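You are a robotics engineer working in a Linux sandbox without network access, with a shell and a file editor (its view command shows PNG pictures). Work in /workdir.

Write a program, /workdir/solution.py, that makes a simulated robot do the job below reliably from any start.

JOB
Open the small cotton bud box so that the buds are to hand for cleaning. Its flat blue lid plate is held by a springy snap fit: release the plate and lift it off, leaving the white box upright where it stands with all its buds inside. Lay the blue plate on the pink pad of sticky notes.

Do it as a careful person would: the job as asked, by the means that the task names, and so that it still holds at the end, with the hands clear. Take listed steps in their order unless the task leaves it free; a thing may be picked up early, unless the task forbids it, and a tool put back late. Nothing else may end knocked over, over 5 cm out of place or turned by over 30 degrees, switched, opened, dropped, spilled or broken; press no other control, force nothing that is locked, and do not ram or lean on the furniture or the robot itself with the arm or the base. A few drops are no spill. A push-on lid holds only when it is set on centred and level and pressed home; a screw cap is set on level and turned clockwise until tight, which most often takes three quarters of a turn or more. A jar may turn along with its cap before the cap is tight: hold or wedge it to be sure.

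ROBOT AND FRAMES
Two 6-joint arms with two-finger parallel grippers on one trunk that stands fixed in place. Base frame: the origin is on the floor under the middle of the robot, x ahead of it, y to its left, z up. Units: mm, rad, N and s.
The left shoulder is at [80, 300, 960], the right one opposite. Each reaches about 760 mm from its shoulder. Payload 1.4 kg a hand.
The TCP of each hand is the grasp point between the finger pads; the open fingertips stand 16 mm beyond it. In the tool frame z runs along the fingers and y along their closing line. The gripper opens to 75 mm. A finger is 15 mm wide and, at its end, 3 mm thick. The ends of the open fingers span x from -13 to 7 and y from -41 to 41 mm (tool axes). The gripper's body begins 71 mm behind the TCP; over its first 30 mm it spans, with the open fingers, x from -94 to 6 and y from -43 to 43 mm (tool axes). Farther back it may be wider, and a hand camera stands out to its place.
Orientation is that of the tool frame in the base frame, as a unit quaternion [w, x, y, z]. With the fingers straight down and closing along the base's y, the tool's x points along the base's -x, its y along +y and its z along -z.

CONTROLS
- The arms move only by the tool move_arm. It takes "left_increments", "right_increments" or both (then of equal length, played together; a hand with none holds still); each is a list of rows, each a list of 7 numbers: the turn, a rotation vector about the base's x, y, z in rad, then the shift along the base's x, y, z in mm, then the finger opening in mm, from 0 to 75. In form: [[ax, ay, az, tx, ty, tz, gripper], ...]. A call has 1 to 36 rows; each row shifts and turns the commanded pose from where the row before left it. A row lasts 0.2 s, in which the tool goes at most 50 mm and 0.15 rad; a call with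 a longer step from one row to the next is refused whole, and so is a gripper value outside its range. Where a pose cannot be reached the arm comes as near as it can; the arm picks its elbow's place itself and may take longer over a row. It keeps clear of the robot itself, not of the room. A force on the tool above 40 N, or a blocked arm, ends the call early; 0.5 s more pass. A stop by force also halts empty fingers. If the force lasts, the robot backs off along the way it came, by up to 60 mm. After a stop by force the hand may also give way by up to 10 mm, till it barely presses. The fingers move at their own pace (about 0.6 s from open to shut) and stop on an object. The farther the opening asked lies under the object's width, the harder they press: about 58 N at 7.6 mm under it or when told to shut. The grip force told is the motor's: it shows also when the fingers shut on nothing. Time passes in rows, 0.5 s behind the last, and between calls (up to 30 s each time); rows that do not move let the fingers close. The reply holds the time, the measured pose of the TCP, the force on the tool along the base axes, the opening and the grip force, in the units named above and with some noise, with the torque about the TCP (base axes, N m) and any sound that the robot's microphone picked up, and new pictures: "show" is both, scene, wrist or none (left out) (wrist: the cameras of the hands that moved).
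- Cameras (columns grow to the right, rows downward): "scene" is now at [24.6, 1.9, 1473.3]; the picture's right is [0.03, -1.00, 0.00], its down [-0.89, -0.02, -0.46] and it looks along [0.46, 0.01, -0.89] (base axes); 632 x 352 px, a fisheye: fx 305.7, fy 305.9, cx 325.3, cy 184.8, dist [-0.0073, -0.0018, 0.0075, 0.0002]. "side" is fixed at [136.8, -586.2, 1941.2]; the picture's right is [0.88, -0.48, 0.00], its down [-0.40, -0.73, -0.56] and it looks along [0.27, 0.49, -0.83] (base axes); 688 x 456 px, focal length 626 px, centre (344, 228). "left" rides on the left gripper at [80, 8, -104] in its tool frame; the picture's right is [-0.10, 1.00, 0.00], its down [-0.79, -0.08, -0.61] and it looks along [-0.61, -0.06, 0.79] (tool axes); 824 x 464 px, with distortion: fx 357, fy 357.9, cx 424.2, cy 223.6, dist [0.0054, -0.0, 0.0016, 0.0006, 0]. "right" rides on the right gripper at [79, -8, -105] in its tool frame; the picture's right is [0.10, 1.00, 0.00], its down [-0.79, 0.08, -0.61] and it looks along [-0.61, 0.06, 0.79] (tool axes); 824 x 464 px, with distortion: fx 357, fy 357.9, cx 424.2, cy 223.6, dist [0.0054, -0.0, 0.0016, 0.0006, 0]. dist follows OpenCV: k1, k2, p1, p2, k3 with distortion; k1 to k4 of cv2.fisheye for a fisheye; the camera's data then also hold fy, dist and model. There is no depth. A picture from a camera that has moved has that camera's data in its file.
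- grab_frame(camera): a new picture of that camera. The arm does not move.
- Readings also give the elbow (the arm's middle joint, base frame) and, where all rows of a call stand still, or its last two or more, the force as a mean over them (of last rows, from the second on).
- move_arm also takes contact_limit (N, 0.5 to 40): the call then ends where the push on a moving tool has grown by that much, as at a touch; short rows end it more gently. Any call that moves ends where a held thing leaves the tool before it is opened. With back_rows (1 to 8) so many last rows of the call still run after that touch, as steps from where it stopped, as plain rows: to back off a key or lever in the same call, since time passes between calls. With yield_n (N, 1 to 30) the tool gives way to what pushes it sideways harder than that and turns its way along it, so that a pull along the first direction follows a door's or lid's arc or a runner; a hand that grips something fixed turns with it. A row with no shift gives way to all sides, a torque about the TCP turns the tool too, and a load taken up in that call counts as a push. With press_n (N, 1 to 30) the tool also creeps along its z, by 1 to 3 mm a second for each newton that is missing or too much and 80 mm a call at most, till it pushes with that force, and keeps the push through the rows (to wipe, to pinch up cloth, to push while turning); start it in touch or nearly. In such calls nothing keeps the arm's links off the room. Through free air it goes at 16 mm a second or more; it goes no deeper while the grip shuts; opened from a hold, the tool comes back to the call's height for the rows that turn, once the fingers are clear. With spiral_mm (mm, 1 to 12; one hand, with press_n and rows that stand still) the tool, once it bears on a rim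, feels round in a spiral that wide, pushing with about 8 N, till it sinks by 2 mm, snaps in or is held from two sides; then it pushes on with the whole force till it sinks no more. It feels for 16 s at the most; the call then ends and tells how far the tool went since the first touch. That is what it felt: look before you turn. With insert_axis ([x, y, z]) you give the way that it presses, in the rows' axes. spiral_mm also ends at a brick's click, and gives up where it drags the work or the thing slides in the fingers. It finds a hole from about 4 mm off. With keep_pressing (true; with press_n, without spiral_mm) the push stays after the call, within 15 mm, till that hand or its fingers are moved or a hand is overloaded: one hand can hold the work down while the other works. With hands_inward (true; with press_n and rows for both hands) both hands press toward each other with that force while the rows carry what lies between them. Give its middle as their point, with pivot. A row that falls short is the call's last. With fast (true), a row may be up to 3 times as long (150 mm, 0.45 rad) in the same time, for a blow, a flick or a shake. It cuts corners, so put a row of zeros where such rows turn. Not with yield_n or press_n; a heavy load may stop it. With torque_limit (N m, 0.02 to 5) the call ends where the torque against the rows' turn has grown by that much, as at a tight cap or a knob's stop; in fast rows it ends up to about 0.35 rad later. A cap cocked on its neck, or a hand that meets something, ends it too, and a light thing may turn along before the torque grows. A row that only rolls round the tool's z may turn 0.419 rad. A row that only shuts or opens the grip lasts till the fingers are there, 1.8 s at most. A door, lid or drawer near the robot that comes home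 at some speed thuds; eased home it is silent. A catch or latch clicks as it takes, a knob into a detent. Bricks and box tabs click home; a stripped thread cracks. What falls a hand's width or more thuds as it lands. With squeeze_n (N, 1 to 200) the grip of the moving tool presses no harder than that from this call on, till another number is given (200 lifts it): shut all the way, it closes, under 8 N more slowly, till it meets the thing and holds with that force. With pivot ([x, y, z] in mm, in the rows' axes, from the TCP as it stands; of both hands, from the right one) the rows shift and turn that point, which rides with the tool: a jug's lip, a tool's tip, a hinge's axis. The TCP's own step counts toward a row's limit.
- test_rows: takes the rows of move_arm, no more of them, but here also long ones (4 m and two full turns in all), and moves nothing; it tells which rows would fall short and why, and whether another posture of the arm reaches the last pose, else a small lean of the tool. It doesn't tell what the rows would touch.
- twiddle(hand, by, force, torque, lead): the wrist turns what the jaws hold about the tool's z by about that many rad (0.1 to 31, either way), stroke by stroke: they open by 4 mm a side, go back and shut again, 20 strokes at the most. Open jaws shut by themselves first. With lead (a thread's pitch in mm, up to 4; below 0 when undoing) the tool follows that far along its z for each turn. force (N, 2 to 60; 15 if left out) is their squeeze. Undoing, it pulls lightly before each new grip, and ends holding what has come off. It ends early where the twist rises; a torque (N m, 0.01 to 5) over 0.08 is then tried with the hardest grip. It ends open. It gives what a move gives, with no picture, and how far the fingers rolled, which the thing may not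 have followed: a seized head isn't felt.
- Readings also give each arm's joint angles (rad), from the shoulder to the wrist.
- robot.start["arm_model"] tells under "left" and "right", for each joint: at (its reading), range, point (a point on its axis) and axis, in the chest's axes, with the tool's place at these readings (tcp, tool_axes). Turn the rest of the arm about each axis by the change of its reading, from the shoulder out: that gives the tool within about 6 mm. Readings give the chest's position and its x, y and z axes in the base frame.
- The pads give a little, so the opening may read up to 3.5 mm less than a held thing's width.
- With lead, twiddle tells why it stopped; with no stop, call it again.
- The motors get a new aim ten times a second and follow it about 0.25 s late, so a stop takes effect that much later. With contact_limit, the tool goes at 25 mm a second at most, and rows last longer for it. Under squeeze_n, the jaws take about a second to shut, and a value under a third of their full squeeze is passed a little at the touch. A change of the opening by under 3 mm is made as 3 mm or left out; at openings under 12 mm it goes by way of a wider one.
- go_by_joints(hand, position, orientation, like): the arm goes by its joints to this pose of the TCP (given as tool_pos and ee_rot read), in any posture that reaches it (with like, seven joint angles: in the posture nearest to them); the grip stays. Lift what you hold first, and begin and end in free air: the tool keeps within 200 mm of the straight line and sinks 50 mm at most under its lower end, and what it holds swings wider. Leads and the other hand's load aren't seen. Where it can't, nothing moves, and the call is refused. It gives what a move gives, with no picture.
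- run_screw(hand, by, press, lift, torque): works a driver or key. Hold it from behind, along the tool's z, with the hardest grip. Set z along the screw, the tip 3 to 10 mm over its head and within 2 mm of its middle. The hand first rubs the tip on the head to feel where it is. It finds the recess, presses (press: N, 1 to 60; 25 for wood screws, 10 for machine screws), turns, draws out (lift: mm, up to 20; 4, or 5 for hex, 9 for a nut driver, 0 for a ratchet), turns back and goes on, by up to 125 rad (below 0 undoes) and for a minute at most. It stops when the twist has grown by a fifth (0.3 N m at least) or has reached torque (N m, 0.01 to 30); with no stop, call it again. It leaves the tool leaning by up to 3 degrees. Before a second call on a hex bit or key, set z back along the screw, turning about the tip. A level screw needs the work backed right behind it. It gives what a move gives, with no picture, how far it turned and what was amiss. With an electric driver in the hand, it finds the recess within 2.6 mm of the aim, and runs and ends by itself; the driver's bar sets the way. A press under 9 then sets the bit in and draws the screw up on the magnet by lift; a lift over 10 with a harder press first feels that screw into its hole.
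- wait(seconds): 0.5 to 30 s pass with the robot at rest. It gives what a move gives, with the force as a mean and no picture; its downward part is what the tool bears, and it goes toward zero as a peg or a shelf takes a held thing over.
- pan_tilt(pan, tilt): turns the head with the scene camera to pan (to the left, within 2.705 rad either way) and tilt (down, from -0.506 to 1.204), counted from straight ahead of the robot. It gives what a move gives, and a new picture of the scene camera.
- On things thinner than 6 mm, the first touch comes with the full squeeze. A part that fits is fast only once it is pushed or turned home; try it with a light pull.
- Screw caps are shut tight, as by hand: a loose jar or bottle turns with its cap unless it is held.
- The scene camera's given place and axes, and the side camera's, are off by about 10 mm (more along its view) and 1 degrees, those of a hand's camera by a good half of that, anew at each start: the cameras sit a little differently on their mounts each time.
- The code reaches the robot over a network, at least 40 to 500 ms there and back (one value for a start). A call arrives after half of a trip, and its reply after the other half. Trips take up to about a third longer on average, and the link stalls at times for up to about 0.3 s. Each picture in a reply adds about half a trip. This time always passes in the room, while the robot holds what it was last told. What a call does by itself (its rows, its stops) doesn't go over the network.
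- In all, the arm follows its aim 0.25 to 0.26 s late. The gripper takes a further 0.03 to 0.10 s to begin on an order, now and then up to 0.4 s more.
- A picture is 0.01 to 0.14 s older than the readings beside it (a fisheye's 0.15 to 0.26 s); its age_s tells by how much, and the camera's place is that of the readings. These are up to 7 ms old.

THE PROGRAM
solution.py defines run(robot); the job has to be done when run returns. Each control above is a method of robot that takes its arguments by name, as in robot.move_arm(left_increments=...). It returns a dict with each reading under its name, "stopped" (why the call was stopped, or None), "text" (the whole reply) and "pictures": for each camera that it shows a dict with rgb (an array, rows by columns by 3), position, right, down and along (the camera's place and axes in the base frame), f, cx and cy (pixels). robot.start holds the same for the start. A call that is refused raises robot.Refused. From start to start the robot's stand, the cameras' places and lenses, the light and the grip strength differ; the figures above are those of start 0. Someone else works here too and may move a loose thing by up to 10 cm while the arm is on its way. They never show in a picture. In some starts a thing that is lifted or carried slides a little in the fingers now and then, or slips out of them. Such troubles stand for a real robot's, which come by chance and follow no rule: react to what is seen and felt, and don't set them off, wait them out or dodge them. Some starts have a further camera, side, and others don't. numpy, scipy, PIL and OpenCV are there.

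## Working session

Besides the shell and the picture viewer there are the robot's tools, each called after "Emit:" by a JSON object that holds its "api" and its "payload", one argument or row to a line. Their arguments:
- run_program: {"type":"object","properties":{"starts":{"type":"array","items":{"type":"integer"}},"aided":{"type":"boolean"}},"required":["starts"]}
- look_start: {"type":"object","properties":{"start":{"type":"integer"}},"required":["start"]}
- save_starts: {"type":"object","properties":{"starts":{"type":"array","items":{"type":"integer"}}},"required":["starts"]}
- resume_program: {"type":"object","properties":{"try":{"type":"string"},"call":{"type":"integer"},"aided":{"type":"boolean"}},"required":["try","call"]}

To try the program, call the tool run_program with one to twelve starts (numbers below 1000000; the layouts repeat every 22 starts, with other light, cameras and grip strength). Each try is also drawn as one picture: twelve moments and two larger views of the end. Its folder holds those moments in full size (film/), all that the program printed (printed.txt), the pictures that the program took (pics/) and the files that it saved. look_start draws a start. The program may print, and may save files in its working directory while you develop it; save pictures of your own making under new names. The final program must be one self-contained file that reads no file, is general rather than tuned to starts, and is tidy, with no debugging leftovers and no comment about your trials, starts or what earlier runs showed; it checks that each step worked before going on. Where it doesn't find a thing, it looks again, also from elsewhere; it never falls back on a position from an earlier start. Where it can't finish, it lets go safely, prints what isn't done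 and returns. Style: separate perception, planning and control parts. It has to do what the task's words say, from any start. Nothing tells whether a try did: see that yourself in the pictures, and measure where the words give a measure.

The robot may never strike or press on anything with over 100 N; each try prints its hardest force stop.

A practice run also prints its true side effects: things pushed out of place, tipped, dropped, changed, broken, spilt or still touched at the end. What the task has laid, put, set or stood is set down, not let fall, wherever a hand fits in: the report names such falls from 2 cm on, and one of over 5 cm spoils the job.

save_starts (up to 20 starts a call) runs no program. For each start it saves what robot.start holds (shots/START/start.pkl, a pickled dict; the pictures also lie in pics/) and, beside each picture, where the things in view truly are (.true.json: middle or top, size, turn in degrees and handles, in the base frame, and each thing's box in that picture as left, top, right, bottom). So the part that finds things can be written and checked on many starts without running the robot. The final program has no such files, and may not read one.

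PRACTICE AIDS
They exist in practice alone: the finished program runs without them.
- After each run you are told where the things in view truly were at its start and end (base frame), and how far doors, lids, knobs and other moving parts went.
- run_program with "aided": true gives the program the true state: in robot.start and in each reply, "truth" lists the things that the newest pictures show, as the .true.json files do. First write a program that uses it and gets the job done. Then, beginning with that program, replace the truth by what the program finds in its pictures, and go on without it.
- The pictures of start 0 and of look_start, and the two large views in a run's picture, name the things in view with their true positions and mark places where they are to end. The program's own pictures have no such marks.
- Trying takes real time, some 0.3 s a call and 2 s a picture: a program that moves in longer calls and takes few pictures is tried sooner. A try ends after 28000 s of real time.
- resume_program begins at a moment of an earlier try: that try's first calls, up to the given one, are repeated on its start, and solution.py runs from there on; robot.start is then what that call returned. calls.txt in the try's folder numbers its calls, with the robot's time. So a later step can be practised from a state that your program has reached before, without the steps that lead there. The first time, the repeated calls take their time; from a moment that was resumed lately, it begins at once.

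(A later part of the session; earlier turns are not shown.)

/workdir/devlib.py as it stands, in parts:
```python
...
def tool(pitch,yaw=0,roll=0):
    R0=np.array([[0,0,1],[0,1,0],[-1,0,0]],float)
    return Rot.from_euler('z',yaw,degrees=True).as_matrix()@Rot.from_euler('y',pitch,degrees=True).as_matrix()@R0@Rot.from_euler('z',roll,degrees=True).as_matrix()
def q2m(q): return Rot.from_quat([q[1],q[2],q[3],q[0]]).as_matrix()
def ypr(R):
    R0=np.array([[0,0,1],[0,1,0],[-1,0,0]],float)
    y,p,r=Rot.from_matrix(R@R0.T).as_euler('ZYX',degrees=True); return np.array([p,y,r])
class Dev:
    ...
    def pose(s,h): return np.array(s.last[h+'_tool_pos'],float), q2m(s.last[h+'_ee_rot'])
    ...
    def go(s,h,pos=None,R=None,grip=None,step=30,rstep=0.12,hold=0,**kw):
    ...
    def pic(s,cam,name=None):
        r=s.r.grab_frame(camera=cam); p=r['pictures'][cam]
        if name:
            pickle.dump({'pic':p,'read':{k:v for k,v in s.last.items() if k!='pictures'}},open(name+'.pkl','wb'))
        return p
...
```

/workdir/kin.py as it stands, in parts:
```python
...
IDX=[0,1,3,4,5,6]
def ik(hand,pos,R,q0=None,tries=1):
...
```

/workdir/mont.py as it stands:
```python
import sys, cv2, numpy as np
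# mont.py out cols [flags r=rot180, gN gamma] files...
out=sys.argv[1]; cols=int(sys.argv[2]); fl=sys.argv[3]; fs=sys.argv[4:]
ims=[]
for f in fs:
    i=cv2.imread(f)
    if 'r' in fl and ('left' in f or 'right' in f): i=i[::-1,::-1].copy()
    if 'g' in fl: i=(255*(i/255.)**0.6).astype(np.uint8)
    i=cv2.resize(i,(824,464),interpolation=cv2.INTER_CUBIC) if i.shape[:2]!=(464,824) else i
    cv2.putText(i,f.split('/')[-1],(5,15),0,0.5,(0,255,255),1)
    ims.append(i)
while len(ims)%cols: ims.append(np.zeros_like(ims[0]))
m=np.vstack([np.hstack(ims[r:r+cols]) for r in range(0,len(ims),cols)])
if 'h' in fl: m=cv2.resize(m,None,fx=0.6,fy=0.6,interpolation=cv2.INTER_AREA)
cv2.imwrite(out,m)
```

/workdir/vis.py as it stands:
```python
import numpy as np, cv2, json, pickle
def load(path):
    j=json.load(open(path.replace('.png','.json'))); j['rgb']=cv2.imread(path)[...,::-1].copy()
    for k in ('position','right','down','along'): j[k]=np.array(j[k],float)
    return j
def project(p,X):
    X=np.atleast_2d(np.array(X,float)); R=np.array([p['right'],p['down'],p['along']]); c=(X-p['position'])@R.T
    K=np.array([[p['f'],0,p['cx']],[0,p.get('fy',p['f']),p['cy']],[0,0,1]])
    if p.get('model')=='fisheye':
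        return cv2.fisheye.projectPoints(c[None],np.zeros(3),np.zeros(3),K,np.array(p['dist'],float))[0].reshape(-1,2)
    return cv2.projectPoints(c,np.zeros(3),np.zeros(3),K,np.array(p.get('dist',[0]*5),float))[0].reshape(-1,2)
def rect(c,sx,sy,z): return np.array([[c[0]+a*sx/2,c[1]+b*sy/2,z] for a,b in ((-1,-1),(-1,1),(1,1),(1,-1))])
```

Emit:
{"api": "run_program", "payload": {
  "starts": [0],
  "aided": true
}}

```text
start 0: the program ran to its end; ended at 28 s after 23 calls; force stops 0; side effects: cotton bud box was pushed out of place; picture: runs/005_start0/film.png
truly, at the start (base frame, mm): cotton bud box middle [680.0, 70.0, 921.0], turned 0.0 degrees; black USB plug middle [543.0, 243.0, 804.0], turned -59.0 degrees; black USB lead middle [568.0, 411.0, 802.0]; sticky notes middle [530.0, 70.0, 805.0], turned 0.0 degrees; second white USB plug middle [644.0, 489.0, 804.0], turned -23.0 degrees; white USB lead middle [524.0, 605.0, 809.0]; toner tub lid middle [680.0, 70.0, 907.0], turned 0.0 degrees; cotton bud box lid middle [680.0, 70.0, 932.0], turned 0.0 degrees; beige toner tub middle [680.0, 70.0, 853.0], turned 0.0 degrees; inspection lamp middle [600.0, 623.0, 955.0], turned 20.0 degrees; second black USB plug middle [786.0, 334.0, 804.0], turned -42.0 degrees; dark grey laptop middle [564.0, 280.0, 521.0], turned -90.0 degrees; black laptop lid middle [568.0, 242.0, 510.0], turned to -0.0 degrees (shut 0.0, open 135.0); black laptop middle [568.0, 242.0, 497.0], turned -91.0 degrees
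truly, at the end (base frame, mm): cotton bud box middle [747.0, 60.0, 921.0], turned -46.0 degrees; toner tub lid middle [680.0, 70.0, 907.0], turned 0.0 degrees; cotton bud box lid middle [747.0, 60.0, 932.0], turned -46.0 degrees; beige toner tub middle [680.0, 70.0, 853.0], turned 0.0 degrees; sticky notes middle [530.0, 70.0, 805.0], turned 0.0 degrees; black USB plug middle [543.0, 243.0, 804.0], turned -59.0 degrees; pen pot middle [860.0, 250.0, 849.0], turned 0.0 degrees; second black USB plug middle [786.0, 334.0, 804.0], turned -42.0 degrees; black USB lead middle [568.0, 411.0, 802.0]; glue gun middle [632.0, -29.0, 505.0], turned 0.0 degrees; second white USB plug middle [644.0, 489.0, 804.0], turned -23.0 degrees
truly, parts that move: black laptop lid turns from 0 (shut) to 135 (open) degrees: -0 at the start, -0 to -0 on the way, -0 at the end
.5 940.6] F [-4.4, 3.6, 0.0] w 75.0 gf 0.1 stop None []
 left t 16.9 pos [670.7  63.9 943.9] pyr [22.26 -0.29 -4.43] cmd [671.6  65.5 937.6] F [-8.3, 3.4, -1.1] w 75.0 gf 0.2 stop None []
       cotton bud box [719.0, 60.0, 921.0] yaw -27.0 tilt 0 [910.0, 932.0]
       toner tub lid [680.0, 70.0, 907.0] yaw 0.0 tilt 0 [903.0, 910.0]
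       cotton bud box lid [719.0, 60.0, 932.0] yaw -27.0 tilt 0 [929.0, 934.0]
       beige toner tub [680.0, 70.0, 853.0] yaw 0.0 tilt 0 [800.0, 906.0]
       sticky notes [530.0, 70.0, 805.0] yaw 0.0 tilt 0 [800.0, 810.0]
 left t 18.0 pos [670.2  65.1 941.5] pyr [22.67 -0.42 -4.13] cmd [668.7  67.6 929.7] F [2.0, -1.9, 2.2] w 75.0 gf 0.0 stop None []
 left t 24.6 pos [669.4  65.5 938.2] pyr [23.07 -0.67 -4.11] cmd [668.7  67.6 929.7] F [-1.8, 1.4, 1.5] w 0.0 gf 27.9 stop None []
       cotton bud box [747.0, 60.0, 921.0] yaw -46.0 tilt 0 [910.0, 932.0]
       toner tub lid [680.0, 70.0, 907.0] yaw 0.0 tilt 0 [903.0, 910.0]
       cotton bud box lid [747.0, 60.0, 932.0] yaw -46.0 tilt 0 [929.0, 934.0]
       beige toner tub [680.0, 70.0, 853.0] yaw 0.0 tilt 0 [800.0, 906.0]
       sticky notes [530.0, 70.0, 805.0] yaw 0.0 tilt 0 [800.0, 810.0]
 left t 27.3 pos [667.3  67.1 940.3] pyr [24.49 -0.3  -3.3 ] cmd [668.7  67.6 947.7] F [-2.8, 2.2, -1.6] w 0.0 gf 27.4 stop None []
time_s: 27.3
left_tool_pos: [667.3, 67.1, 940.3]
left_ee_rot: [0.541, -0.022, 0.841, -0.017]
left_wrist_force: [-2.8, 2.2, -1.6]
left_moment: [0.03, -0.04, 0.02]
left_grip_width: 0.0
left_grip_force: 27.4
left_joint angles: [0.452, 0.831, 0.0, 1.203, 0.005, 1.974, 0.253]
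left_elbow: [253.2, 206.2, 1138.1]
right_tool_pos: [619.1, -93.6, 952.4]
right_ee_rot: [0.464, -0.423, 0.731, 0.266]
right_wrist_force: [-4.7, -1.3, 0.1]
right_moment: [-0.06, 0.04, -0.03]
right_grip_width: 75.0
right_grip_force: 0.1
right_joint angles: [0.187, 0.723, 0.0, 1.293, 0.18, 0.817, -0.463]
right_elbow: [251.2, -264.2, 1157.9]
left joints allow a turn about the tool's z of: [2.269, -1.745]
chest position: [-0.1, 0.0, 959.9]
chest axes: [[1.0, 0.0, 0.0], [0.0, 1.0, 0.0], [0.0, 0.0, 1.0]]
head pan, tilt: [0.051, 0.799]
       cotton bud box [747.0, 60.0, 921.0] yaw -46.0 tilt 0 [910.0, 932.0]
       toner tub lid [680.0, 70.0, 907.0] yaw 0.0 tilt 0 [903.0, 910.0]
       cotton bud box lid [747.0, 60.0, 932.0] yaw -46.0 tilt 0 [929.0, 934.0]
       beige toner tub [680.0, 70.0, 853.0] yaw 0.0 tilt 0 [800.0, 906.0]
       sticky notes [530.0, 70.0, 805.0] yaw 0.0 tilt 0 [800.0, 810.0]
```

```bash
cd /workdir; P=runs/005_start0/pics; ls $P/*.png | tr '\n' ' '; head -10 runs/005_start0/printed.txt; python3 mont.py m0.png 2 rg $(ls $P/0*_left.png $P/0*_right.png | grep -v 000_ | head -4)
```

```text
runs/005_start0/pics/000_left.png runs/005_start0/pics/000_right.png runs/005_start0/pics/000_scene.png runs/005_start0/pics/000_side.png runs/005_start0/pics/001_scene.png runs/005_start0/pics/012_left.png runs/005_start0/pics/014_left.png runs/005_start0/pics/015_right.png runs/005_start0/pics/016_side.png runs/005_start0/pics/021_left.png runs/005_start0/pics/022_right.png runs/005_start0/pics/023_side.png runs/005_start0/pics/025_left.png runs/005_start0/pics/026_right.png runs/005_start0/pics/027_side.png  left t 2.7 pos [398.4 299.4 995.8] pyr [  89.89  179.77 -179.77] cmd [ 400.  300. 1000.] F [-0.9, -0.5, -2.3] w 75.0 gf 0.1 stop None []
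 right t 4.0 pos [ 400.4 -301.3  998.4] pyr [  89.51 -134.94 -135.06] cmd [ 400. -300. 1000.] F [-5.7, 0.2, -3.0] w 75.0 gf 0.1 stop None []
 right t 6.8 pos [ 517.8 -182.  1005.5] pyr [44.93 59.49 -0.08] cmd [ 520. -180. 1000.] F [1.7, 0.3, 1.8] w 75.0 gf 0.1 stop None []
 right t 8.4 pos [618.5 -94.1 951.7] pyr [25.42 59.84 -0.09] cmd [620. -90. 950.] F [-9.8, -2.0, -0.4] w 75.0 gf 0.0 stop None []
 left t 11.1 pos [ 519.8   67.7 1004.8] pyr [23.17 -0.72 -4.7 ] cmd [ 520.   70. 1000.] F [-2.5, 2.5, 0.6] w 75.0 gf 0.1 stop None []
 left t 12.5 pos [604.3  65.8 947.2] pyr [23.35 -0.17 -4.01] cmd [607.8  66.  943. ] F [-9.1, 4.7, -0.6] w 75.0 gf 0.1 stop None []
 left t 13.2 pos [607.5  66.7 941.2] pyr [23.6  -0.14 -3.42] cmd [611.3  66.2 938.8] F [-4.3, 2.9, 0.5] w 75.0 gf 0.0 stop None []
 left t 14.0 pos [608.   66.  942.5] pyr [23.35 -0.16 -3.59] cmd [611.6  65.5 940.6] F [-4.4, 3.6, 0.0] w 75.0 gf 0.1 stop None []
 left t 16.9 pos [670.7  63.9 943.9] pyr [22.26 -0.29 -4.43] cmd [671.6  65.5 937.6] F [-8.3, 3.4, -1.1] w 75.0 gf 0.2 stop None []
       cotton bud box [719.0, 60.0, 921.0] yaw -27.0 tilt 0 [910.0, 932.0]
```

View /workdir/m0.png

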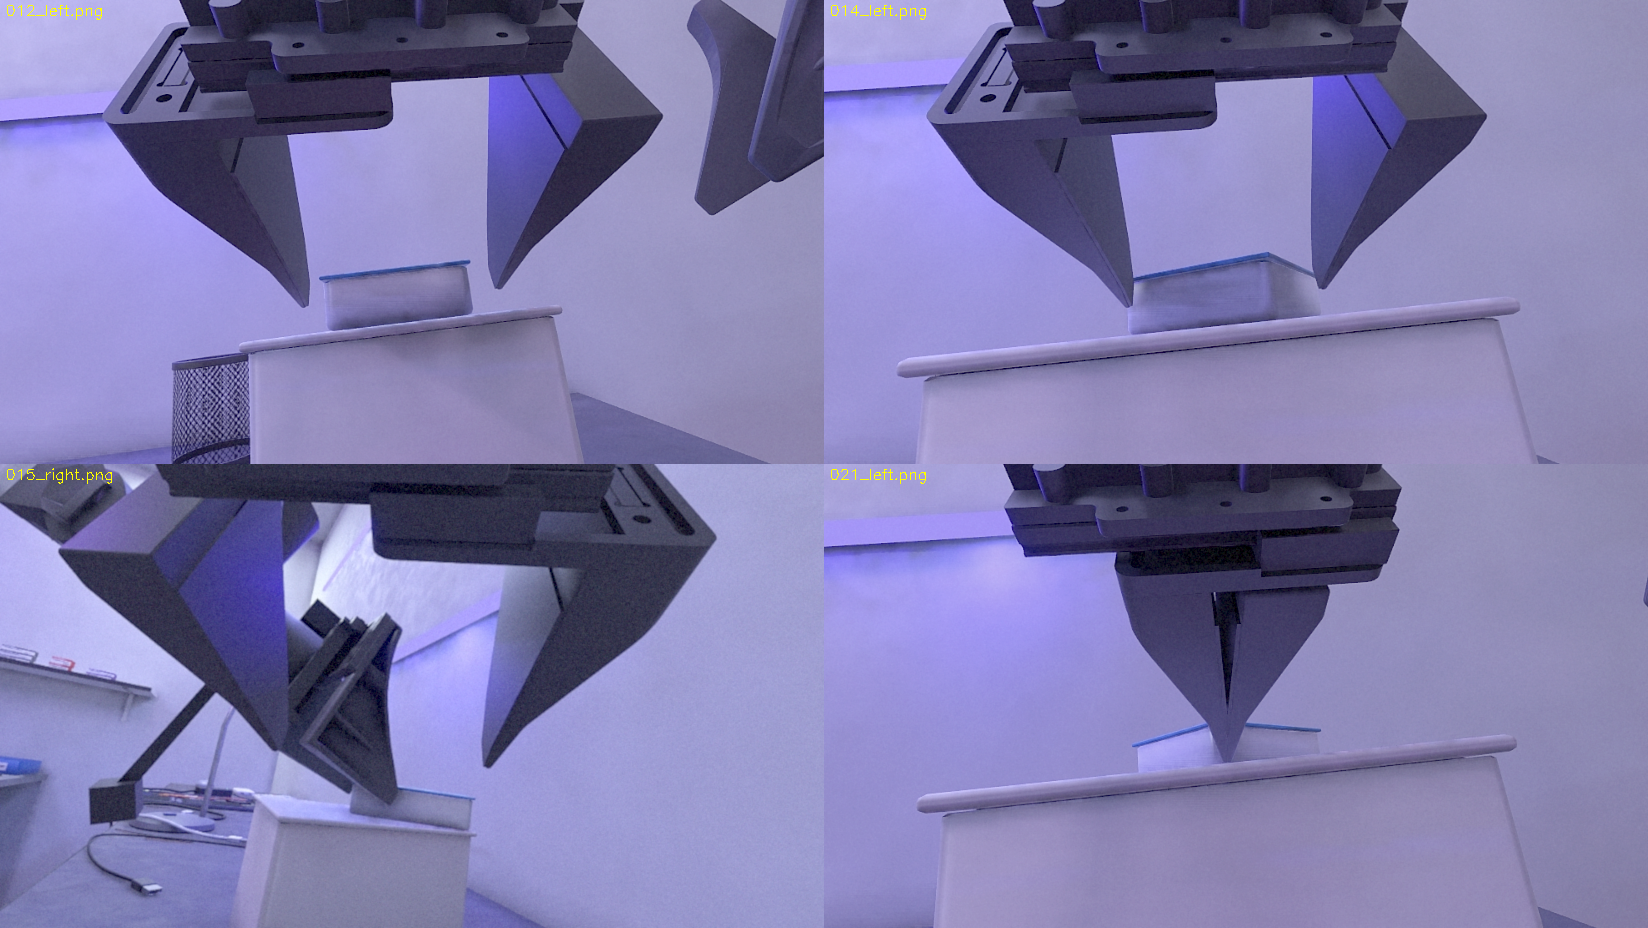

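```bash
cd /workdir; cat > body.py <<'E'
def run(robot):
    d=Dev(robot); log=[]
    def L(h,tag):
        log.append(dict(h=h,tag=tag,cmd=d.cmd[h],q=d.last[h+'_joint angles'],pose=d.pose(h),F=d.last[h+'_wrist_force'],t=d.last['time_s']))
    d.rep=lambda *a,**k:None
    robot.pan_tilt(pan=0.05,tilt=0.8)
    d.go('left',(400,300,1050))
    d.go('right',(400,-300,1050))
    # finger shape
    d.go('left',(560,60,1100),tool(10,-30))
    d.go('right',(480,-90,1130),tool(35,60))
    d.pic('right','c1'); d.pic('left','c1l')
    d.go('left',grip=0,hold=4)
    d.pic('right','c2'); d.pic('left','c2l')
    d.go('left',grip=40,hold=4)
    d.pic('left','c3l')
    d.go('left',grip=75,hold=4)
    d.go('right',(400,-300,1050))
    d.go('left',(660,60,1000),tool(10))
    L('left','start')
    for ax,name in ((2,'z'),(1,'y'),(0,'x')):
        for sg,n in ((1,8),(-1,12),(1,8)):
            for i in range(n):
                v=np.zeros(3); v[ax]=3*sg
                d.go('left',d.cmd['left'][0]+v); L('left',name)
    for i in range(5):
        d.last=robot.wait(seconds=2); L('left','wait')
    # stiffness: press on the desk
    d.go('left',(560,200,900),tool(40,-10))
    d.go('left',(560,150,900),tool(40,-10))
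    d.go('left',(560,150,840),tool(40,-10))
    for i in range(22):
        d.go('left',d.cmd['left'][0]+[0,0,-5]); L('left','press')
    pickle.dump(log,open('log.pkl','wb'))
    d.go('left',(560,150,900))
E
cat devlib.py body.py > solution.py
```

```text
(no output)
```

Emit:
{"api": "run_program", "payload": {
  "starts": [0]
}}

```text
start 0: the program ran to its end; ended at 122 s after 130 calls; force stops 2, the hardest at 40 N; side effects: none; picture: runs/006_start0/film.png
truly, at the start (base frame, mm): cotton bud box middle [680.0, 70.0, 921.0], turned 0.0 degrees; black USB plug middle [543.0, 243.0, 804.0], turned -59.0 degrees; black USB lead middle [568.0, 411.0, 802.0]; sticky notes middle [530.0, 70.0, 805.0], turned 0.0 degrees; second white USB plug middle [644.0, 489.0, 804.0], turned -23.0 degrees; white USB lead middle [524.0, 605.0, 809.0]; toner tub lid middle [680.0, 70.0, 907.0], turned 0.0 degrees; cotton bud box lid middle [680.0, 70.0, 932.0], turned 0.0 degrees; beige toner tub middle [680.0, 70.0, 853.0], turned 0.0 degrees; inspection lamp middle [600.0, 623.0, 955.0], turned 20.0 degrees; second black USB plug middle [786.0, 334.0, 804.0], turned -42.0 degrees; dark grey laptop middle [564.0, 280.0, 521.0], turned -90.0 degrees; black laptop lid middle [568.0, 242.0, 510.0], turned to -0.0 degrees (shut 0.0, open 135.0); black laptop middle [568.0, 242.0, 497.0], turned -91.0 degrees
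truly, at the end (base frame, mm): cotton bud box middle [679.0, 71.0, 921.0], turned 0.0 degrees; sticky notes middle [525.0, 66.0, 805.0], turned -1.0 degrees; black USB plug middle [543.0, 243.0, 804.0], turned -59.0 degrees; toner tub lid middle [680.0, 70.0, 907.0], turned 0.0 degrees; beige toner tub middle [680.0, 70.0, 853.0], turned 0.0 degrees; cotton bud box lid middle [679.0, 71.0, 932.0], turned 0.0 degrees; black USB lead middle [568.0, 411.0, 802.0]; second black USB plug middle [786.0, 334.0, 804.0], turned -42.0 degrees; pen pot middle [860.0, 250.0, 849.0], turned 0.0 degrees; second white USB plug middle [644.0, 489.0, 804.0], turned -23.0 degrees; black laptop lid middle [568.0, 242.0, 510.0], turned to -0.0 degrees (shut 0.0, open 135.0); dark grey laptop middle [564.0, 280.0, 521.0], turned -90.0 degrees; black laptop middle [568.0, 242.0, 497.0], turned -91.0 degrees; glue gun middle [632.0, -29.0, 505.0], turned 0.0 degrees
truly, parts that move: black laptop lid turns from 0 (shut) to 135 (open) degrees: -0 at the start, -0 to -0 on the way, -0 at the end; inspection lamp switch turns from 0 (shut) to 14 (open) degrees: 0 at the start, 0 to 0 on the way, 0 at the end
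```

```bash
cd /workdir; cat > an1.py <<'E'
import pickle,numpy as np,sys
from kin import *
from devlib import ypr
np.set_printoptions(precision=1,suppress=True,linewidth=200)
log=pickle.load(open(sys.argv[1],'rb'))
for i,l in enumerate(log):
    if l['tag'] in 'zyx' and i%2: continue
    e,qc=ik(l['h'],l['cmd'][0],l['cmd'][1],l['q'])
    print(l['tag'],l['cmd'][0],l['pose'][0],'dq mrad',1000*(qc-np.array(l['q']))[IDX],'F',l['F'])
E
python3 an1.py runs/006_start0/log.pkl; P=runs/006_start0/pics;  python3 mont.py m0.png 2 rg $(ls $P/0*_left.png $P/0*_right.png | grep -v 000_ | head -6)
```

```text
start [ 660.   60. 1000.] [659.2  61.3 964.6] dq mrad [  1.7 -45.4 -85.3 147.4   5.2   2.7] F [-9.5, 5.2, 1.1]
z [ 660.   60. 1006.] [659.5  60.1 966.4] dq mrad [  1.7 -52.5 -85.1 149.2   5.2   2.7] F [-5.1, 4.0, 0.3]
z [ 660.   60. 1012.] [659.3  60.2 966.2] dq mrad [  1.7 -58.1 -91.5 150.3   5.2   2.7] F [-3.7, 2.4, -0.9]
z [ 660.   60. 1018.] [658.9  60.4 965.9] dq mrad [   1.7  -62.3 -100.6  151.6    5.2    2.7] F [-1.3, 0.6, -3.4]
z [ 660.   60. 1024.] [658.9  60.7 969.8] dq mrad [   1.7  -61.  -108.4  156.1    5.2    2.7] F [0.7, 0.4, -3.6]
z [ 660.   60. 1018.] [658.8  60.5 969.5] dq mrad [  1.7 -57.3 -93.6 137.6   5.2   2.7] F [2.6, -0.6, -0.5]
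z [ 660.   60. 1012.] [660.2  60.1 972.5] dq mrad [  1.7 -51.1 -79.5 134.3   5.2   2.7] F [3.0, -1.4, 0.7]
z [ 660.   60. 1006.] [659.2  59.8 970.6] dq mrad [ -0.3 -46.5 -78.1 132.2   4.2   2.7] F [0.3, -0.1, 0.5]
z [ 660.   60. 1000.] [659.6  59.3 969.9] dq mrad [ -0.3 -40.4 -71.3 131.4   4.2   2.7] F [0.9, -0.8, 2.1]
z [660.  60. 994.] [660.3  60.  964.5] dq mrad [  1.7 -43.9 -67.2 128.8   4.2   2.7] F [0.2, -0.2, 4.0]
z [660.  60. 988.] [658.9  59.6 959. ] dq mrad [ -0.3 -41.  -67.8 127.4   4.2   2.7] F [0.1, 0.2, 2.2]
z [660.  60. 994.] [658.7  59.5 959. ] dq mrad [ -1.3 -46.9 -79.2 144.8   4.2   2.7] F [-0.6, 0.9, -0.3]
z [ 660.   60. 1000.] [658.6  60.7 957.8] dq mrad [ -0.3 -56.4 -88.3 152.4   4.2   2.7] F [-6.0, 3.6, -0.4]
z [ 660.   60. 1006.] [657.6  60.6 956.5] dq mrad [ -0.3 -61.5 -99.1 154.2   4.2   2.7] F [0.2, 0.1, -2.2]
z [ 660.   60. 1012.] [658.5  60.1 960. ] dq mrad [ -0.3 -65.1 -98.5 154.3   4.2   2.7] F [-0.6, 0.7, -3.3]
y [ 660.   66. 1012.] [659.7  63.  964.2] dq mrad [ -4.8 -69.4 -79.1 145.1  -5.1   2.4] F [3.7, -3.5, -1.2]
y [ 660.   72. 1012.] [659.2  70.2 962.6] dq mrad [ -3.5 -69.4 -79.4 137.3  -6.5   0.1] F [5.3, -3.7, -1.6]
y [ 660.   78. 1012.] [658.5  76.1 962.6] dq mrad [ -5.2 -68.  -81.4 137.8  -6.1  -2.3] F [5.4, -2.8, -1.2]
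y [ 660.   84. 1012.] [659.2  81.4 963.6] dq mrad [ -6.1 -69.3 -73.9 131.7  -6.7  -2.6] F [5.0, -2.7, -0.7]
y [ 660.   78. 1012.] [658.   78.7 963.4] dq mrad [ -0.2 -61.  -91.4 139.8   1.9  -2.3] F [-1.6, 0.9, 0.0]
y [ 660.   72. 1012.] [657.4  72.9 967.8] dq mrad [  1.5 -50.4 -99.4 148.3   5.5   0.1] F [-3.3, 2.8, -0.3]
y [ 660.   66. 1012.] [658.1  67.2 974.7] dq mrad [  2.2 -39.4 -98.1 152.1   5.9   2.4] F [-8.9, 5.6, -0.1]
y [ 660.   60. 1012.] [658.6  60.8 978.8] dq mrad [  1.7 -35.1 -95.5 152.3   5.2   2.7] F [-4.6, 4.1, -0.1]
y [ 660.   54. 1012.] [658.4  55.6 978.5] dq mrad [   2.1  -32.5 -101.6  154.8    7.4    5. ] F [-4.8, 3.6, 0.5]
y [ 660.   48. 1012.] [658.   49.6 979.7] dq mrad [   1.4  -27.4 -103.4  152.7    6.5    4.4] F [-4.8, 3.2, -0.4]
y [ 660.   54. 1012.] [659.2  51.8 979.7] dq mrad [ -3.9 -41.5 -82.6 142.8  -1.6   3. ] F [-1.4, 0.5, 2.0]
y [ 660.   60. 1012.] [658.1  57.4 970.9] dq mrad [ -7.3 -53.1 -81.5 136.3  -7.8   0.7] F [1.5, -0.2, 0.5]
y [ 660.   66. 1012.] [659.4  63.1 968. ] dq mrad [ -6.8 -64.4 -71.1 131.1 -10.1  -1.6] F [4.2, -2.3, 0.4]
y [ 660.   72. 1012.] [658.2  69.2 962.6] dq mrad [ -7.5 -68.4 -78.4 132.3  -9.5  -1.9] F [6.3, -3.8, -0.1]
x [ 666.   72. 1012.] [662.1  70.  969.3] dq mrad [ -6.9 -48.1 -98.1 148.1  -9.9  -3.1] F [-2.1, 1.1, -0.5]
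x [ 672.   72. 1012.] [669.   69.6 979.5] dq mrad [ -7.2 -33.3 -96.9 150.7 -10.1  -4.3] F [-4.9, 3.2, -0.3]
x [ 678.   72. 1012.] [675.1  70.5 979.9] dq mrad [  -5.5  -29.9 -100.1  152.    -8.2   -3.4] F [-6.5, 2.5, -0.6]
x [ 684.   72. 1012.] [680.8  70.6 979.8] dq mrad [  -5.6  -26.9 -102.7  150.1   -8.2   -4.5] F [0.0, -0.8, -0.5]
x [ 678.   72. 1012.] [676.6  71.3 969.3] dq mrad [ -2.5 -49.9 -88.1 136.   -4.2  -3.4] F [1.4, -1.2, 0.1]
x [ 672.   72. 1012.] [671.8  71.8 961.9] dq mrad [ -0.2 -65.3 -82.9 134.7  -1.1  -2.3] F [5.8, -3.3, -0.8]
x [ 666.   72. 1012.] [665.6  71.8 963. ] dq mrad [  0.1 -64.1 -82.1 134.1   4.1  -1.1] F [6.9, -2.2, -0.4]
x [ 660.   72. 1012.] [660.3  72.4 962.7] dq mrad [  1.5 -68.4 -79.4 132.3   5.5  -1.9] F [7.8, -3.7, -0.9]
x [ 654.   72. 1012.] [653.4  72.  963.6] dq mrad [  0.1 -66.2 -79.8 133.1   2.9  -0.7] F [6.7, -2.3, -1.4]
x [ 648.   72. 1012.] [648.4  71.7 964.2] dq mrad [  0.7 -68.7 -74.2 130.5   4.5   0.5] F [6.2, -2.2, -1.1]
x [ 654.   72. 1012.] [651.2  71.7 970.1] dq mrad [ -1.9 -50.2 -93.8 143.1  -1.1  -0.7] F [-3.3, 0.5, 0.0]
x [ 660.   72. 1012.] [656.8  70.7 979.3] dq mrad [ -5.5 -34.4 -95.4 149.3  -4.5  -1.9] F [-5.9, 3.5, 0.9]
x [ 666.   72. 1012.] [662.5  70.1 978.8] dq mrad [ -6.9 -34.1 -98.1 153.1  -7.9  -1.1] F [-5.9, 2.4, -0.5]
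x [ 672.   72. 1012.] [669.2  70.7 979.4] dq mrad [ -5.2 -33.3 -94.9 148.7  -8.1  -2.3] F [-6.1, 2.3, -0.1]
wait [ 672.   72. 1012.] [669.4  70.8 979.6] dq mrad [ -5.2 -33.3 -94.9 148.7  -8.1  -2.3] F [-5.7, 1.9, 0.6]
wait [ 672.   72. 1012.] [669.5  70.8 979.6] dq mrad [ -5.2 -33.3 -94.9 148.7  -8.1  -2.3] F [-6.5, 1.7, -0.7]
wait [ 672.   72. 1012.] [669.6  70.9 979.7] dq mrad [ -5.2 -33.3 -94.9 148.7  -8.1  -2.3] F [-4.6, 1.9, -0.3]
wait [ 672.   72. 1012.] [669.7  70.9 979.7] dq mrad [ -4.2 -33.3 -92.9 148.7  -8.1  -2.3] F [-5.1, 1.7, 0.9]
wait [ 672.   72. 1012.] [669.9  70.9 979.9] dq mrad [ -4.2 -33.3 -92.9 148.7  -8.1  -2.3] F [-5.5, 1.6, 0.5]
press [563.9 147.3 821.6] [564.8 146.5 826.8] dq mrad [-1.8 11.9  2.9 -8.8 -1.3  0.3] F [0.5, 0.3, 1.6]
press [563.9 147.3 816.6] [566.3 146.7 825.4] dq mrad [  0.2  17.6   4.1 -10.7  -1.3   0.3] F [-2.7, 0.4, 1.8]
press [563.9 147.3 811.6] [566.  145.5 824.9] dq mrad [ -1.8  28.5   6.9 -21.5  -1.3   0.3] F [-2.4, 2.2, 5.7]
press [563.9 147.3 806.6] [567.  144.8 824.2] dq mrad [ -1.8  36.7   9.4 -27.1   0.7   0.3] F [-2.2, 2.3, 7.6]
press [563.9 147.3 801.6] [568.3 144.  824. ] dq mrad [ -1.8  47.   11.5 -29.5   2.7   0.3] F [-4.9, 2.3, 9.1]
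press [563.9 147.3 796.6] [570.2 143.5 823.5] dq mrad [ -1.8  53.6  11.2 -27.8   5.7   0.3] F [-9.2, 2.9, 11.2]
press [563.9 147.3 791.6] [571.8 141.9 823.2] dq mrad [ -1.8  62.4  10.5 -23.9   7.7   0.3] F [-6.3, 3.4, 10.3]
press [563.9 147.3 786.6] [574.3 140.8 822.7] dq mrad [ -1.8  69.4  11.5 -15.9  11.7   0.3] F [-8.1, 3.3, 12.3]
press [563.9 147.3 781.6] [576.9 141.1 822.1] dq mrad [ 0.2 74.5 11.1 -7.6 12.7 -0.7] F [-13.7, 4.9, 14.8]
press [563.9 147.3 776.6] [578.8 138.3 822. ] dq mrad [-1.8 81.9 11.3 -1.2 14.7 -0.7] F [-10.2, 4.8, 17.8]
press [563.9 147.3 771.6] [581.9 137.2 821.3] dq mrad [-1.8 85.4 11.1 12.4 16.7 -2.7] F [-10.3, 4.2, 17.0]
press [563.9 147.3 766.6] [583.9 135.3 820.6] dq mrad [-1.8 90.1 10.5 22.3 19.7 -4.7] F [-16.1, 6.9, 18.7]
press [563.9 147.3 761.6] [584.9 135.9 820. ] dq mrad [ -1.8 101.    9.6  17.3  19.7  -5.7] F [-15.6, 5.2, 20.9]
press [563.9 147.3 756.6] [584.9 135.7 819.5] dq mrad [ -1.8 115.    8.3   4.6  18.7  -5.7] F [-18.0, 7.1, 24.8]
press [563.9 147.3 751.6] [585.2 135.9 818.8] dq mrad [ -1.8 128.2   6.6  -8.9  18.7  -5.7] F [-21.5, 7.5, 27.3]
press [585.6 135.3 824.1] [585.6 135.3 824.1] dq mrad [ 0.5 -0.2  1.2 -4.8  0.5 -1.2] F [-0.9, 0.9, 1.4]
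press [585.6 135.3 819.1] [585.9 135.3 823.7] dq mrad [  0.5  11.4   2.9 -15.1  -1.5  -1.2] F [-3.3, 1.4, 6.3]
press [585.6 135.3 814.1] [585.9 135.1 823.4] dq mrad [  0.5  25.1   4.3 -30.1  -1.5  -1.2] F [-3.8, 1.9, 8.2]
press [585.6 135.3 809.1] [586.  135.3 822.9] dq mrad [  0.5  38.1   5.2 -43.   -1.5   0.8] F [-5.7, 2.2, 11.6]
press [585.6 135.3 804.1] [586.  135.  822.5] dq mrad [ -1.5  50.2   5.8 -55.7  -3.5   0.8] F [-8.5, 2.6, 15.4]
press [585.6 135.3 799.1] [586.2 135.4 822.1] dq mrad [ -1.5  62.5   5.9 -69.2  -6.5   0.8] F [-10.7, 2.7, 18.7]
press [585.6 135.3 794.1] [586.2 135.6 821.5] dq mrad [ -1.5  75.    5.8 -83.5  -6.5   0.8] F [-15.1, 4.7, 21.7]
```

View /workdir/m0.png

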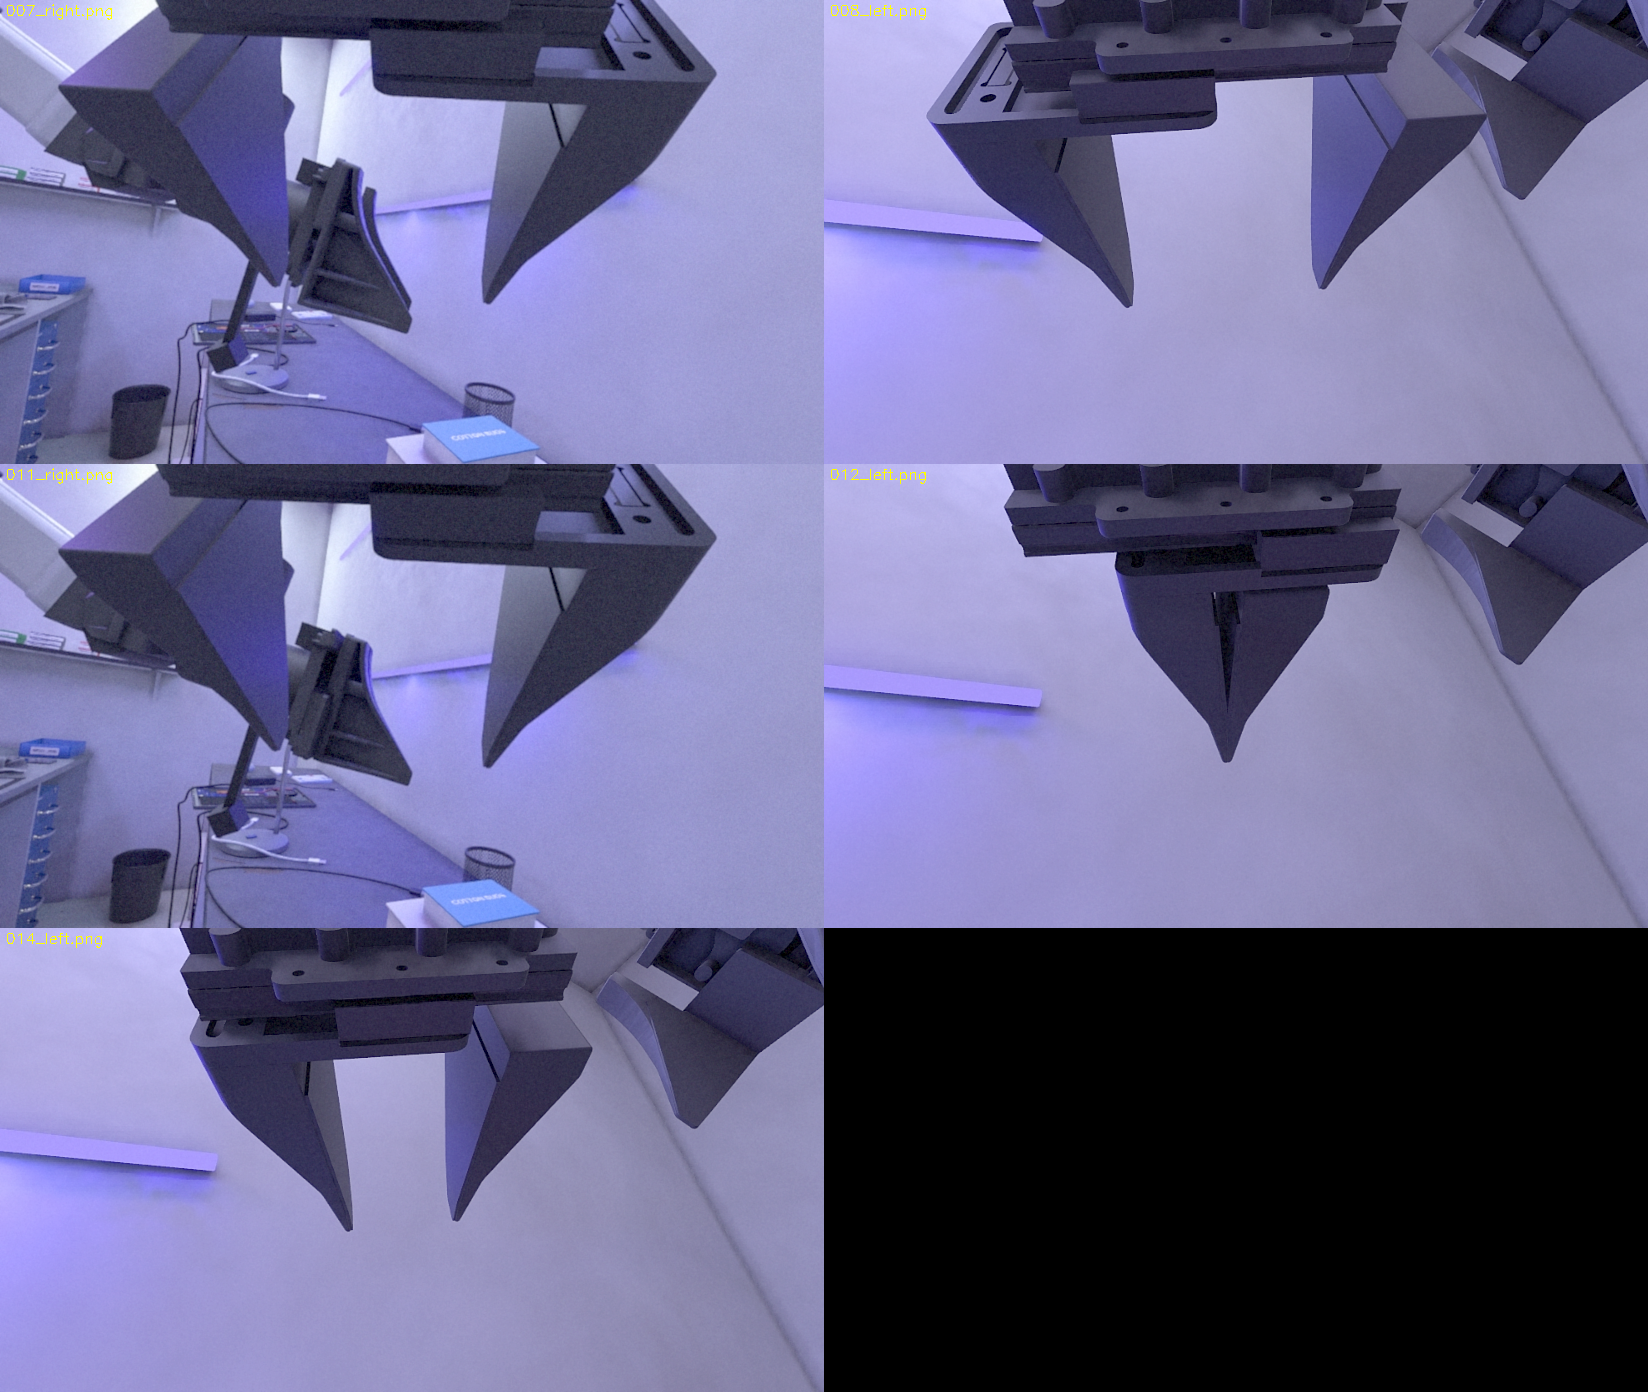

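```bash
cd /workdir; python3 - <<'E'
import pickle
from devlib import *
for n in ['c1','c2','c3l']:
    r=pickle.load(open(f'runs/006_start0/{n}.pkl','rb'))['read']
    print(r['left_tool_pos'],ypr(q2m(r['left_ee_rot'])),r['left_joint angles'],r['right_tool_pos'],r['right_joint angles'],r['stopped'])
E
head -20 runs/006_start0/calls.txt
```

```text
[557.5, 62.1, 1067.2] [  9.29 -29.44  -0.09] [0.419, 0.225, 0.0, 1.859, -0.349, 1.477, -0.014] [478.6, -93.0, 1089.7] [0.297, 0.229, 0.0, 1.361, 0.742, 0.983, -0.482] None
[557.4, 61.5, 1067.0] [  8.97 -29.75  -0.03] [0.419, 0.225, 0.0, 1.862, -0.358, 1.471, -0.016] [478.5, -92.7, 1089.8] [0.297, 0.229, 0.0, 1.361, 0.742, 0.983, -0.482] None
[557.3, 61.4, 1066.9] [  8.99 -29.82   0.04] [0.419, 0.227, 0.0, 1.862, -0.358, 1.471, -0.016] [478.6, -92.7, 1089.8] [0.297, 0.229, 0.0, 1.361, 0.742, 0.983, -0.482] None
1 1.3 s pan_tilt
2 2.9 s move_arm
3 4.4 s move_arm
4 7.6 s move_arm
5 10.6 s move_arm
6 10.7 s grab_frame
7 10.8 s grab_frame
8 12.8 s move_arm
9 12.8 s grab_frame
10 12.9 s grab_frame
11 14.8 s move_arm
12 14.8 s grab_frame
13 16.8 s move_arm
14 19.0 s move_arm
15 20.6 s move_arm
16 21.4 s move_arm
17 22.1 s move_arm
18 22.9 s move_arm
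19 23.7 s move_arm
20 24.5 s move_arm
```

```bash
cd /workdir; python3 - <<'E'
from vis import *
import pickle,glob
o=[]
for n,c in [('004_start0/pics/007_left',(680,70,925)),('005_start0/pics/012_left',(640,70,925)),('004_start0/pics/021_right',(680,70,915))]:
    p=load('runs/'+n+'.png'); im=p['rgb'].astype(np.float32)
    u,v=np.int32(project(p,c)[0]); cr=im[v-45:v+45,u-100:u+100][::-1,::-1]
    b=np.clip((cr[...,1]-cr[...,0]+30)*2.5,0,255)
    o.append(cv2.resize(np.hstack([cr[...,::-1],np.dstack([b]*3)]).astype(np.uint8),None,fx=4,fy=4,interpolation=cv2.INTER_NEAREST))
cv2.imwrite('m0.png',np.vstack(o))
for s in range(22):
    d=pickle.load(open(f'shots/{s}/start.pkl','rb'))
    line=f'{s} '
    for cam in ['scene','side']:
        p=d['pictures'][cam]; th={t['name']:t for t in json.load(open(f'shots/{s}/pics/000_{cam}.true.json'))['things']}
        for n in ['cotton bud box lid','sticky notes']:
            if n in th and 'box' in th[n]:
                l,t,r,b=th[n]['box']; cr=p['rgb'][t+(b-t)//4:b-(b-t)//4+1,l+(r-l)//4:r-(r-l)//4].reshape(-1,3)
                line+=f' {cam[:2]} {n[:3]} {np.median(cr,0).astype(int)}'
    print(line, d['pictures']['left']['rgb'].shape, d['pictures']['left']['f'],d['pictures']['right']['f'],d['pictures']['scene']['rgb'].shape, d['pictures']['scene']['f'])
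E
```

```text
0  sc cot [ 71 114 254] sc sti [179 126 244] si cot [ 84 122 254] si sti [184 132 253] (464, 824, 3) 357.0 357.0 (352, 632, 3) 305.7
1  sc cot [ 73 121 254] sc sti [190 134 254] si cot [ 98 134 254] si sti [196 141 251] (464, 824, 3) 357.0 357.0 (352, 632, 3) 305.7
2  sc cot [ 66 111 254] sc sti [172 125 245] si cot [ 88 122 254] (464, 824, 3) 357.0 357.0 (352, 632, 3) 305.7
3  sc cot [ 58  96 243] sc sti [163 107 217] si cot [ 68 111 254] si sti [182 122 238] (464, 824, 3) 357.0 357.0 (352, 632, 3) 305.7
4  sc cot [ 51  88 216] sc sti [155 102 205] si cot [ 77 121 254] (464, 824, 3) 357.0 357.0 (352, 632, 3) 305.7
5  sc cot [ 60 107 255] sc sti [166 117 247] si cot [ 72 113 253] si sti [174 115 222] (464, 824, 3) 357.0 357.0 (352, 632, 3) 305.7
6  sc cot [ 87 131 254] sc sti [192 142 255] si cot [ 78 118 234] si sti [172 117 224] (464, 824, 3) 357.0 357.0 (352, 632, 3) 305.7
7  sc cot [ 79 113 224] sc sti [178 124 221] si cot [101 144 255] si sti [206 150 253] (464, 824, 3) 357.0 357.0 (352, 632, 3) 305.7
8  sc cot [ 58 101 254] sc sti [163 109 224] si cot [ 83 122 255] si sti [180 131 255] (464, 824, 3) 357.0 357.0 (352, 632, 3) 305.7
9  sc cot [ 93 137 254] sc sti [206 149 253] si cot [ 82 130 250] si sti [196 144 250] (464, 824, 3) 357.0 357.0 (352, 632, 3) 305.7
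10  sc cot [ 52  99 239] sc sti [156 111 212] si cot [ 68 101 236] si sti [151 108 209] (464, 824, 3) 357.0 357.0 (352, 632, 3) 305.7
11  sc cot [ 69 114 254] sc sti [182 129 254] si cot [ 72 123 255] si sti [188 133 255] (464, 824, 3) 357.0 357.0 (352, 632, 3) 305.7
12  sc cot [ 76 121 254] sc sti [188 132 247] si cot [ 90 144 255] (464, 824, 3) 357.0 357.0 (352, 632, 3) 305.7
13  sc cot [ 49  94 243] sc sti [151 104 213] si cot [151 177 254] si sti [194 137 254] (464, 824, 3) 357.0 357.0 (352, 632, 3) 305.7
14  sc cot [ 66 114 254] sc sti [171 126 249] si cot [120 152 254] si sti [209 158 255] (464, 824, 3) 357.0 357.0 (352, 632, 3) 305.7
15  sc cot [ 58 100 254] sc sti [163 112 232] si cot [ 80 134 255] si sti [211 145 255] (464, 824, 3) 357.0 357.0 (352, 632, 3) 305.7
16  sc cot [ 57  91 223] sc sti [154 101 211] si cot [ 72 111 249] si sti [181 120 237] (464, 824, 3) 357.0 357.0 (352, 632, 3) 305.7
17  sc cot [ 75 128 254] sc sti [181 140 255] si cot [ 90 122 243] si sti [175 126 235] (464, 824, 3) 357.0 357.0 (352, 632, 3) 305.7
18  sc cot [ 82 125 251] sc sti [194 136 242] si cot [ 86 117 228] si sti [160 119 220] (464, 824, 3) 357.0 357.0 (352, 632, 3) 305.7
19  sc cot [ 67 110 254] sc sti [176 120 240] si cot [ 69 116 255] (464, 824, 3) 357.0 357.0 (352, 632, 3) 305.7
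20  sc cot [ 51  97 247] sc sti [159 107 212] si cot [ 81 114 254] (464, 824, 3) 357.0 357.0 (352, 632, 3) 305.7
21  sc cot [ 51  95 241] sc sti [160 110 220] si cot [ 70 117 255] si sti [190 128 240] (464, 824, 3) 357.0 357.0 (352, 632, 3) 305.7
```

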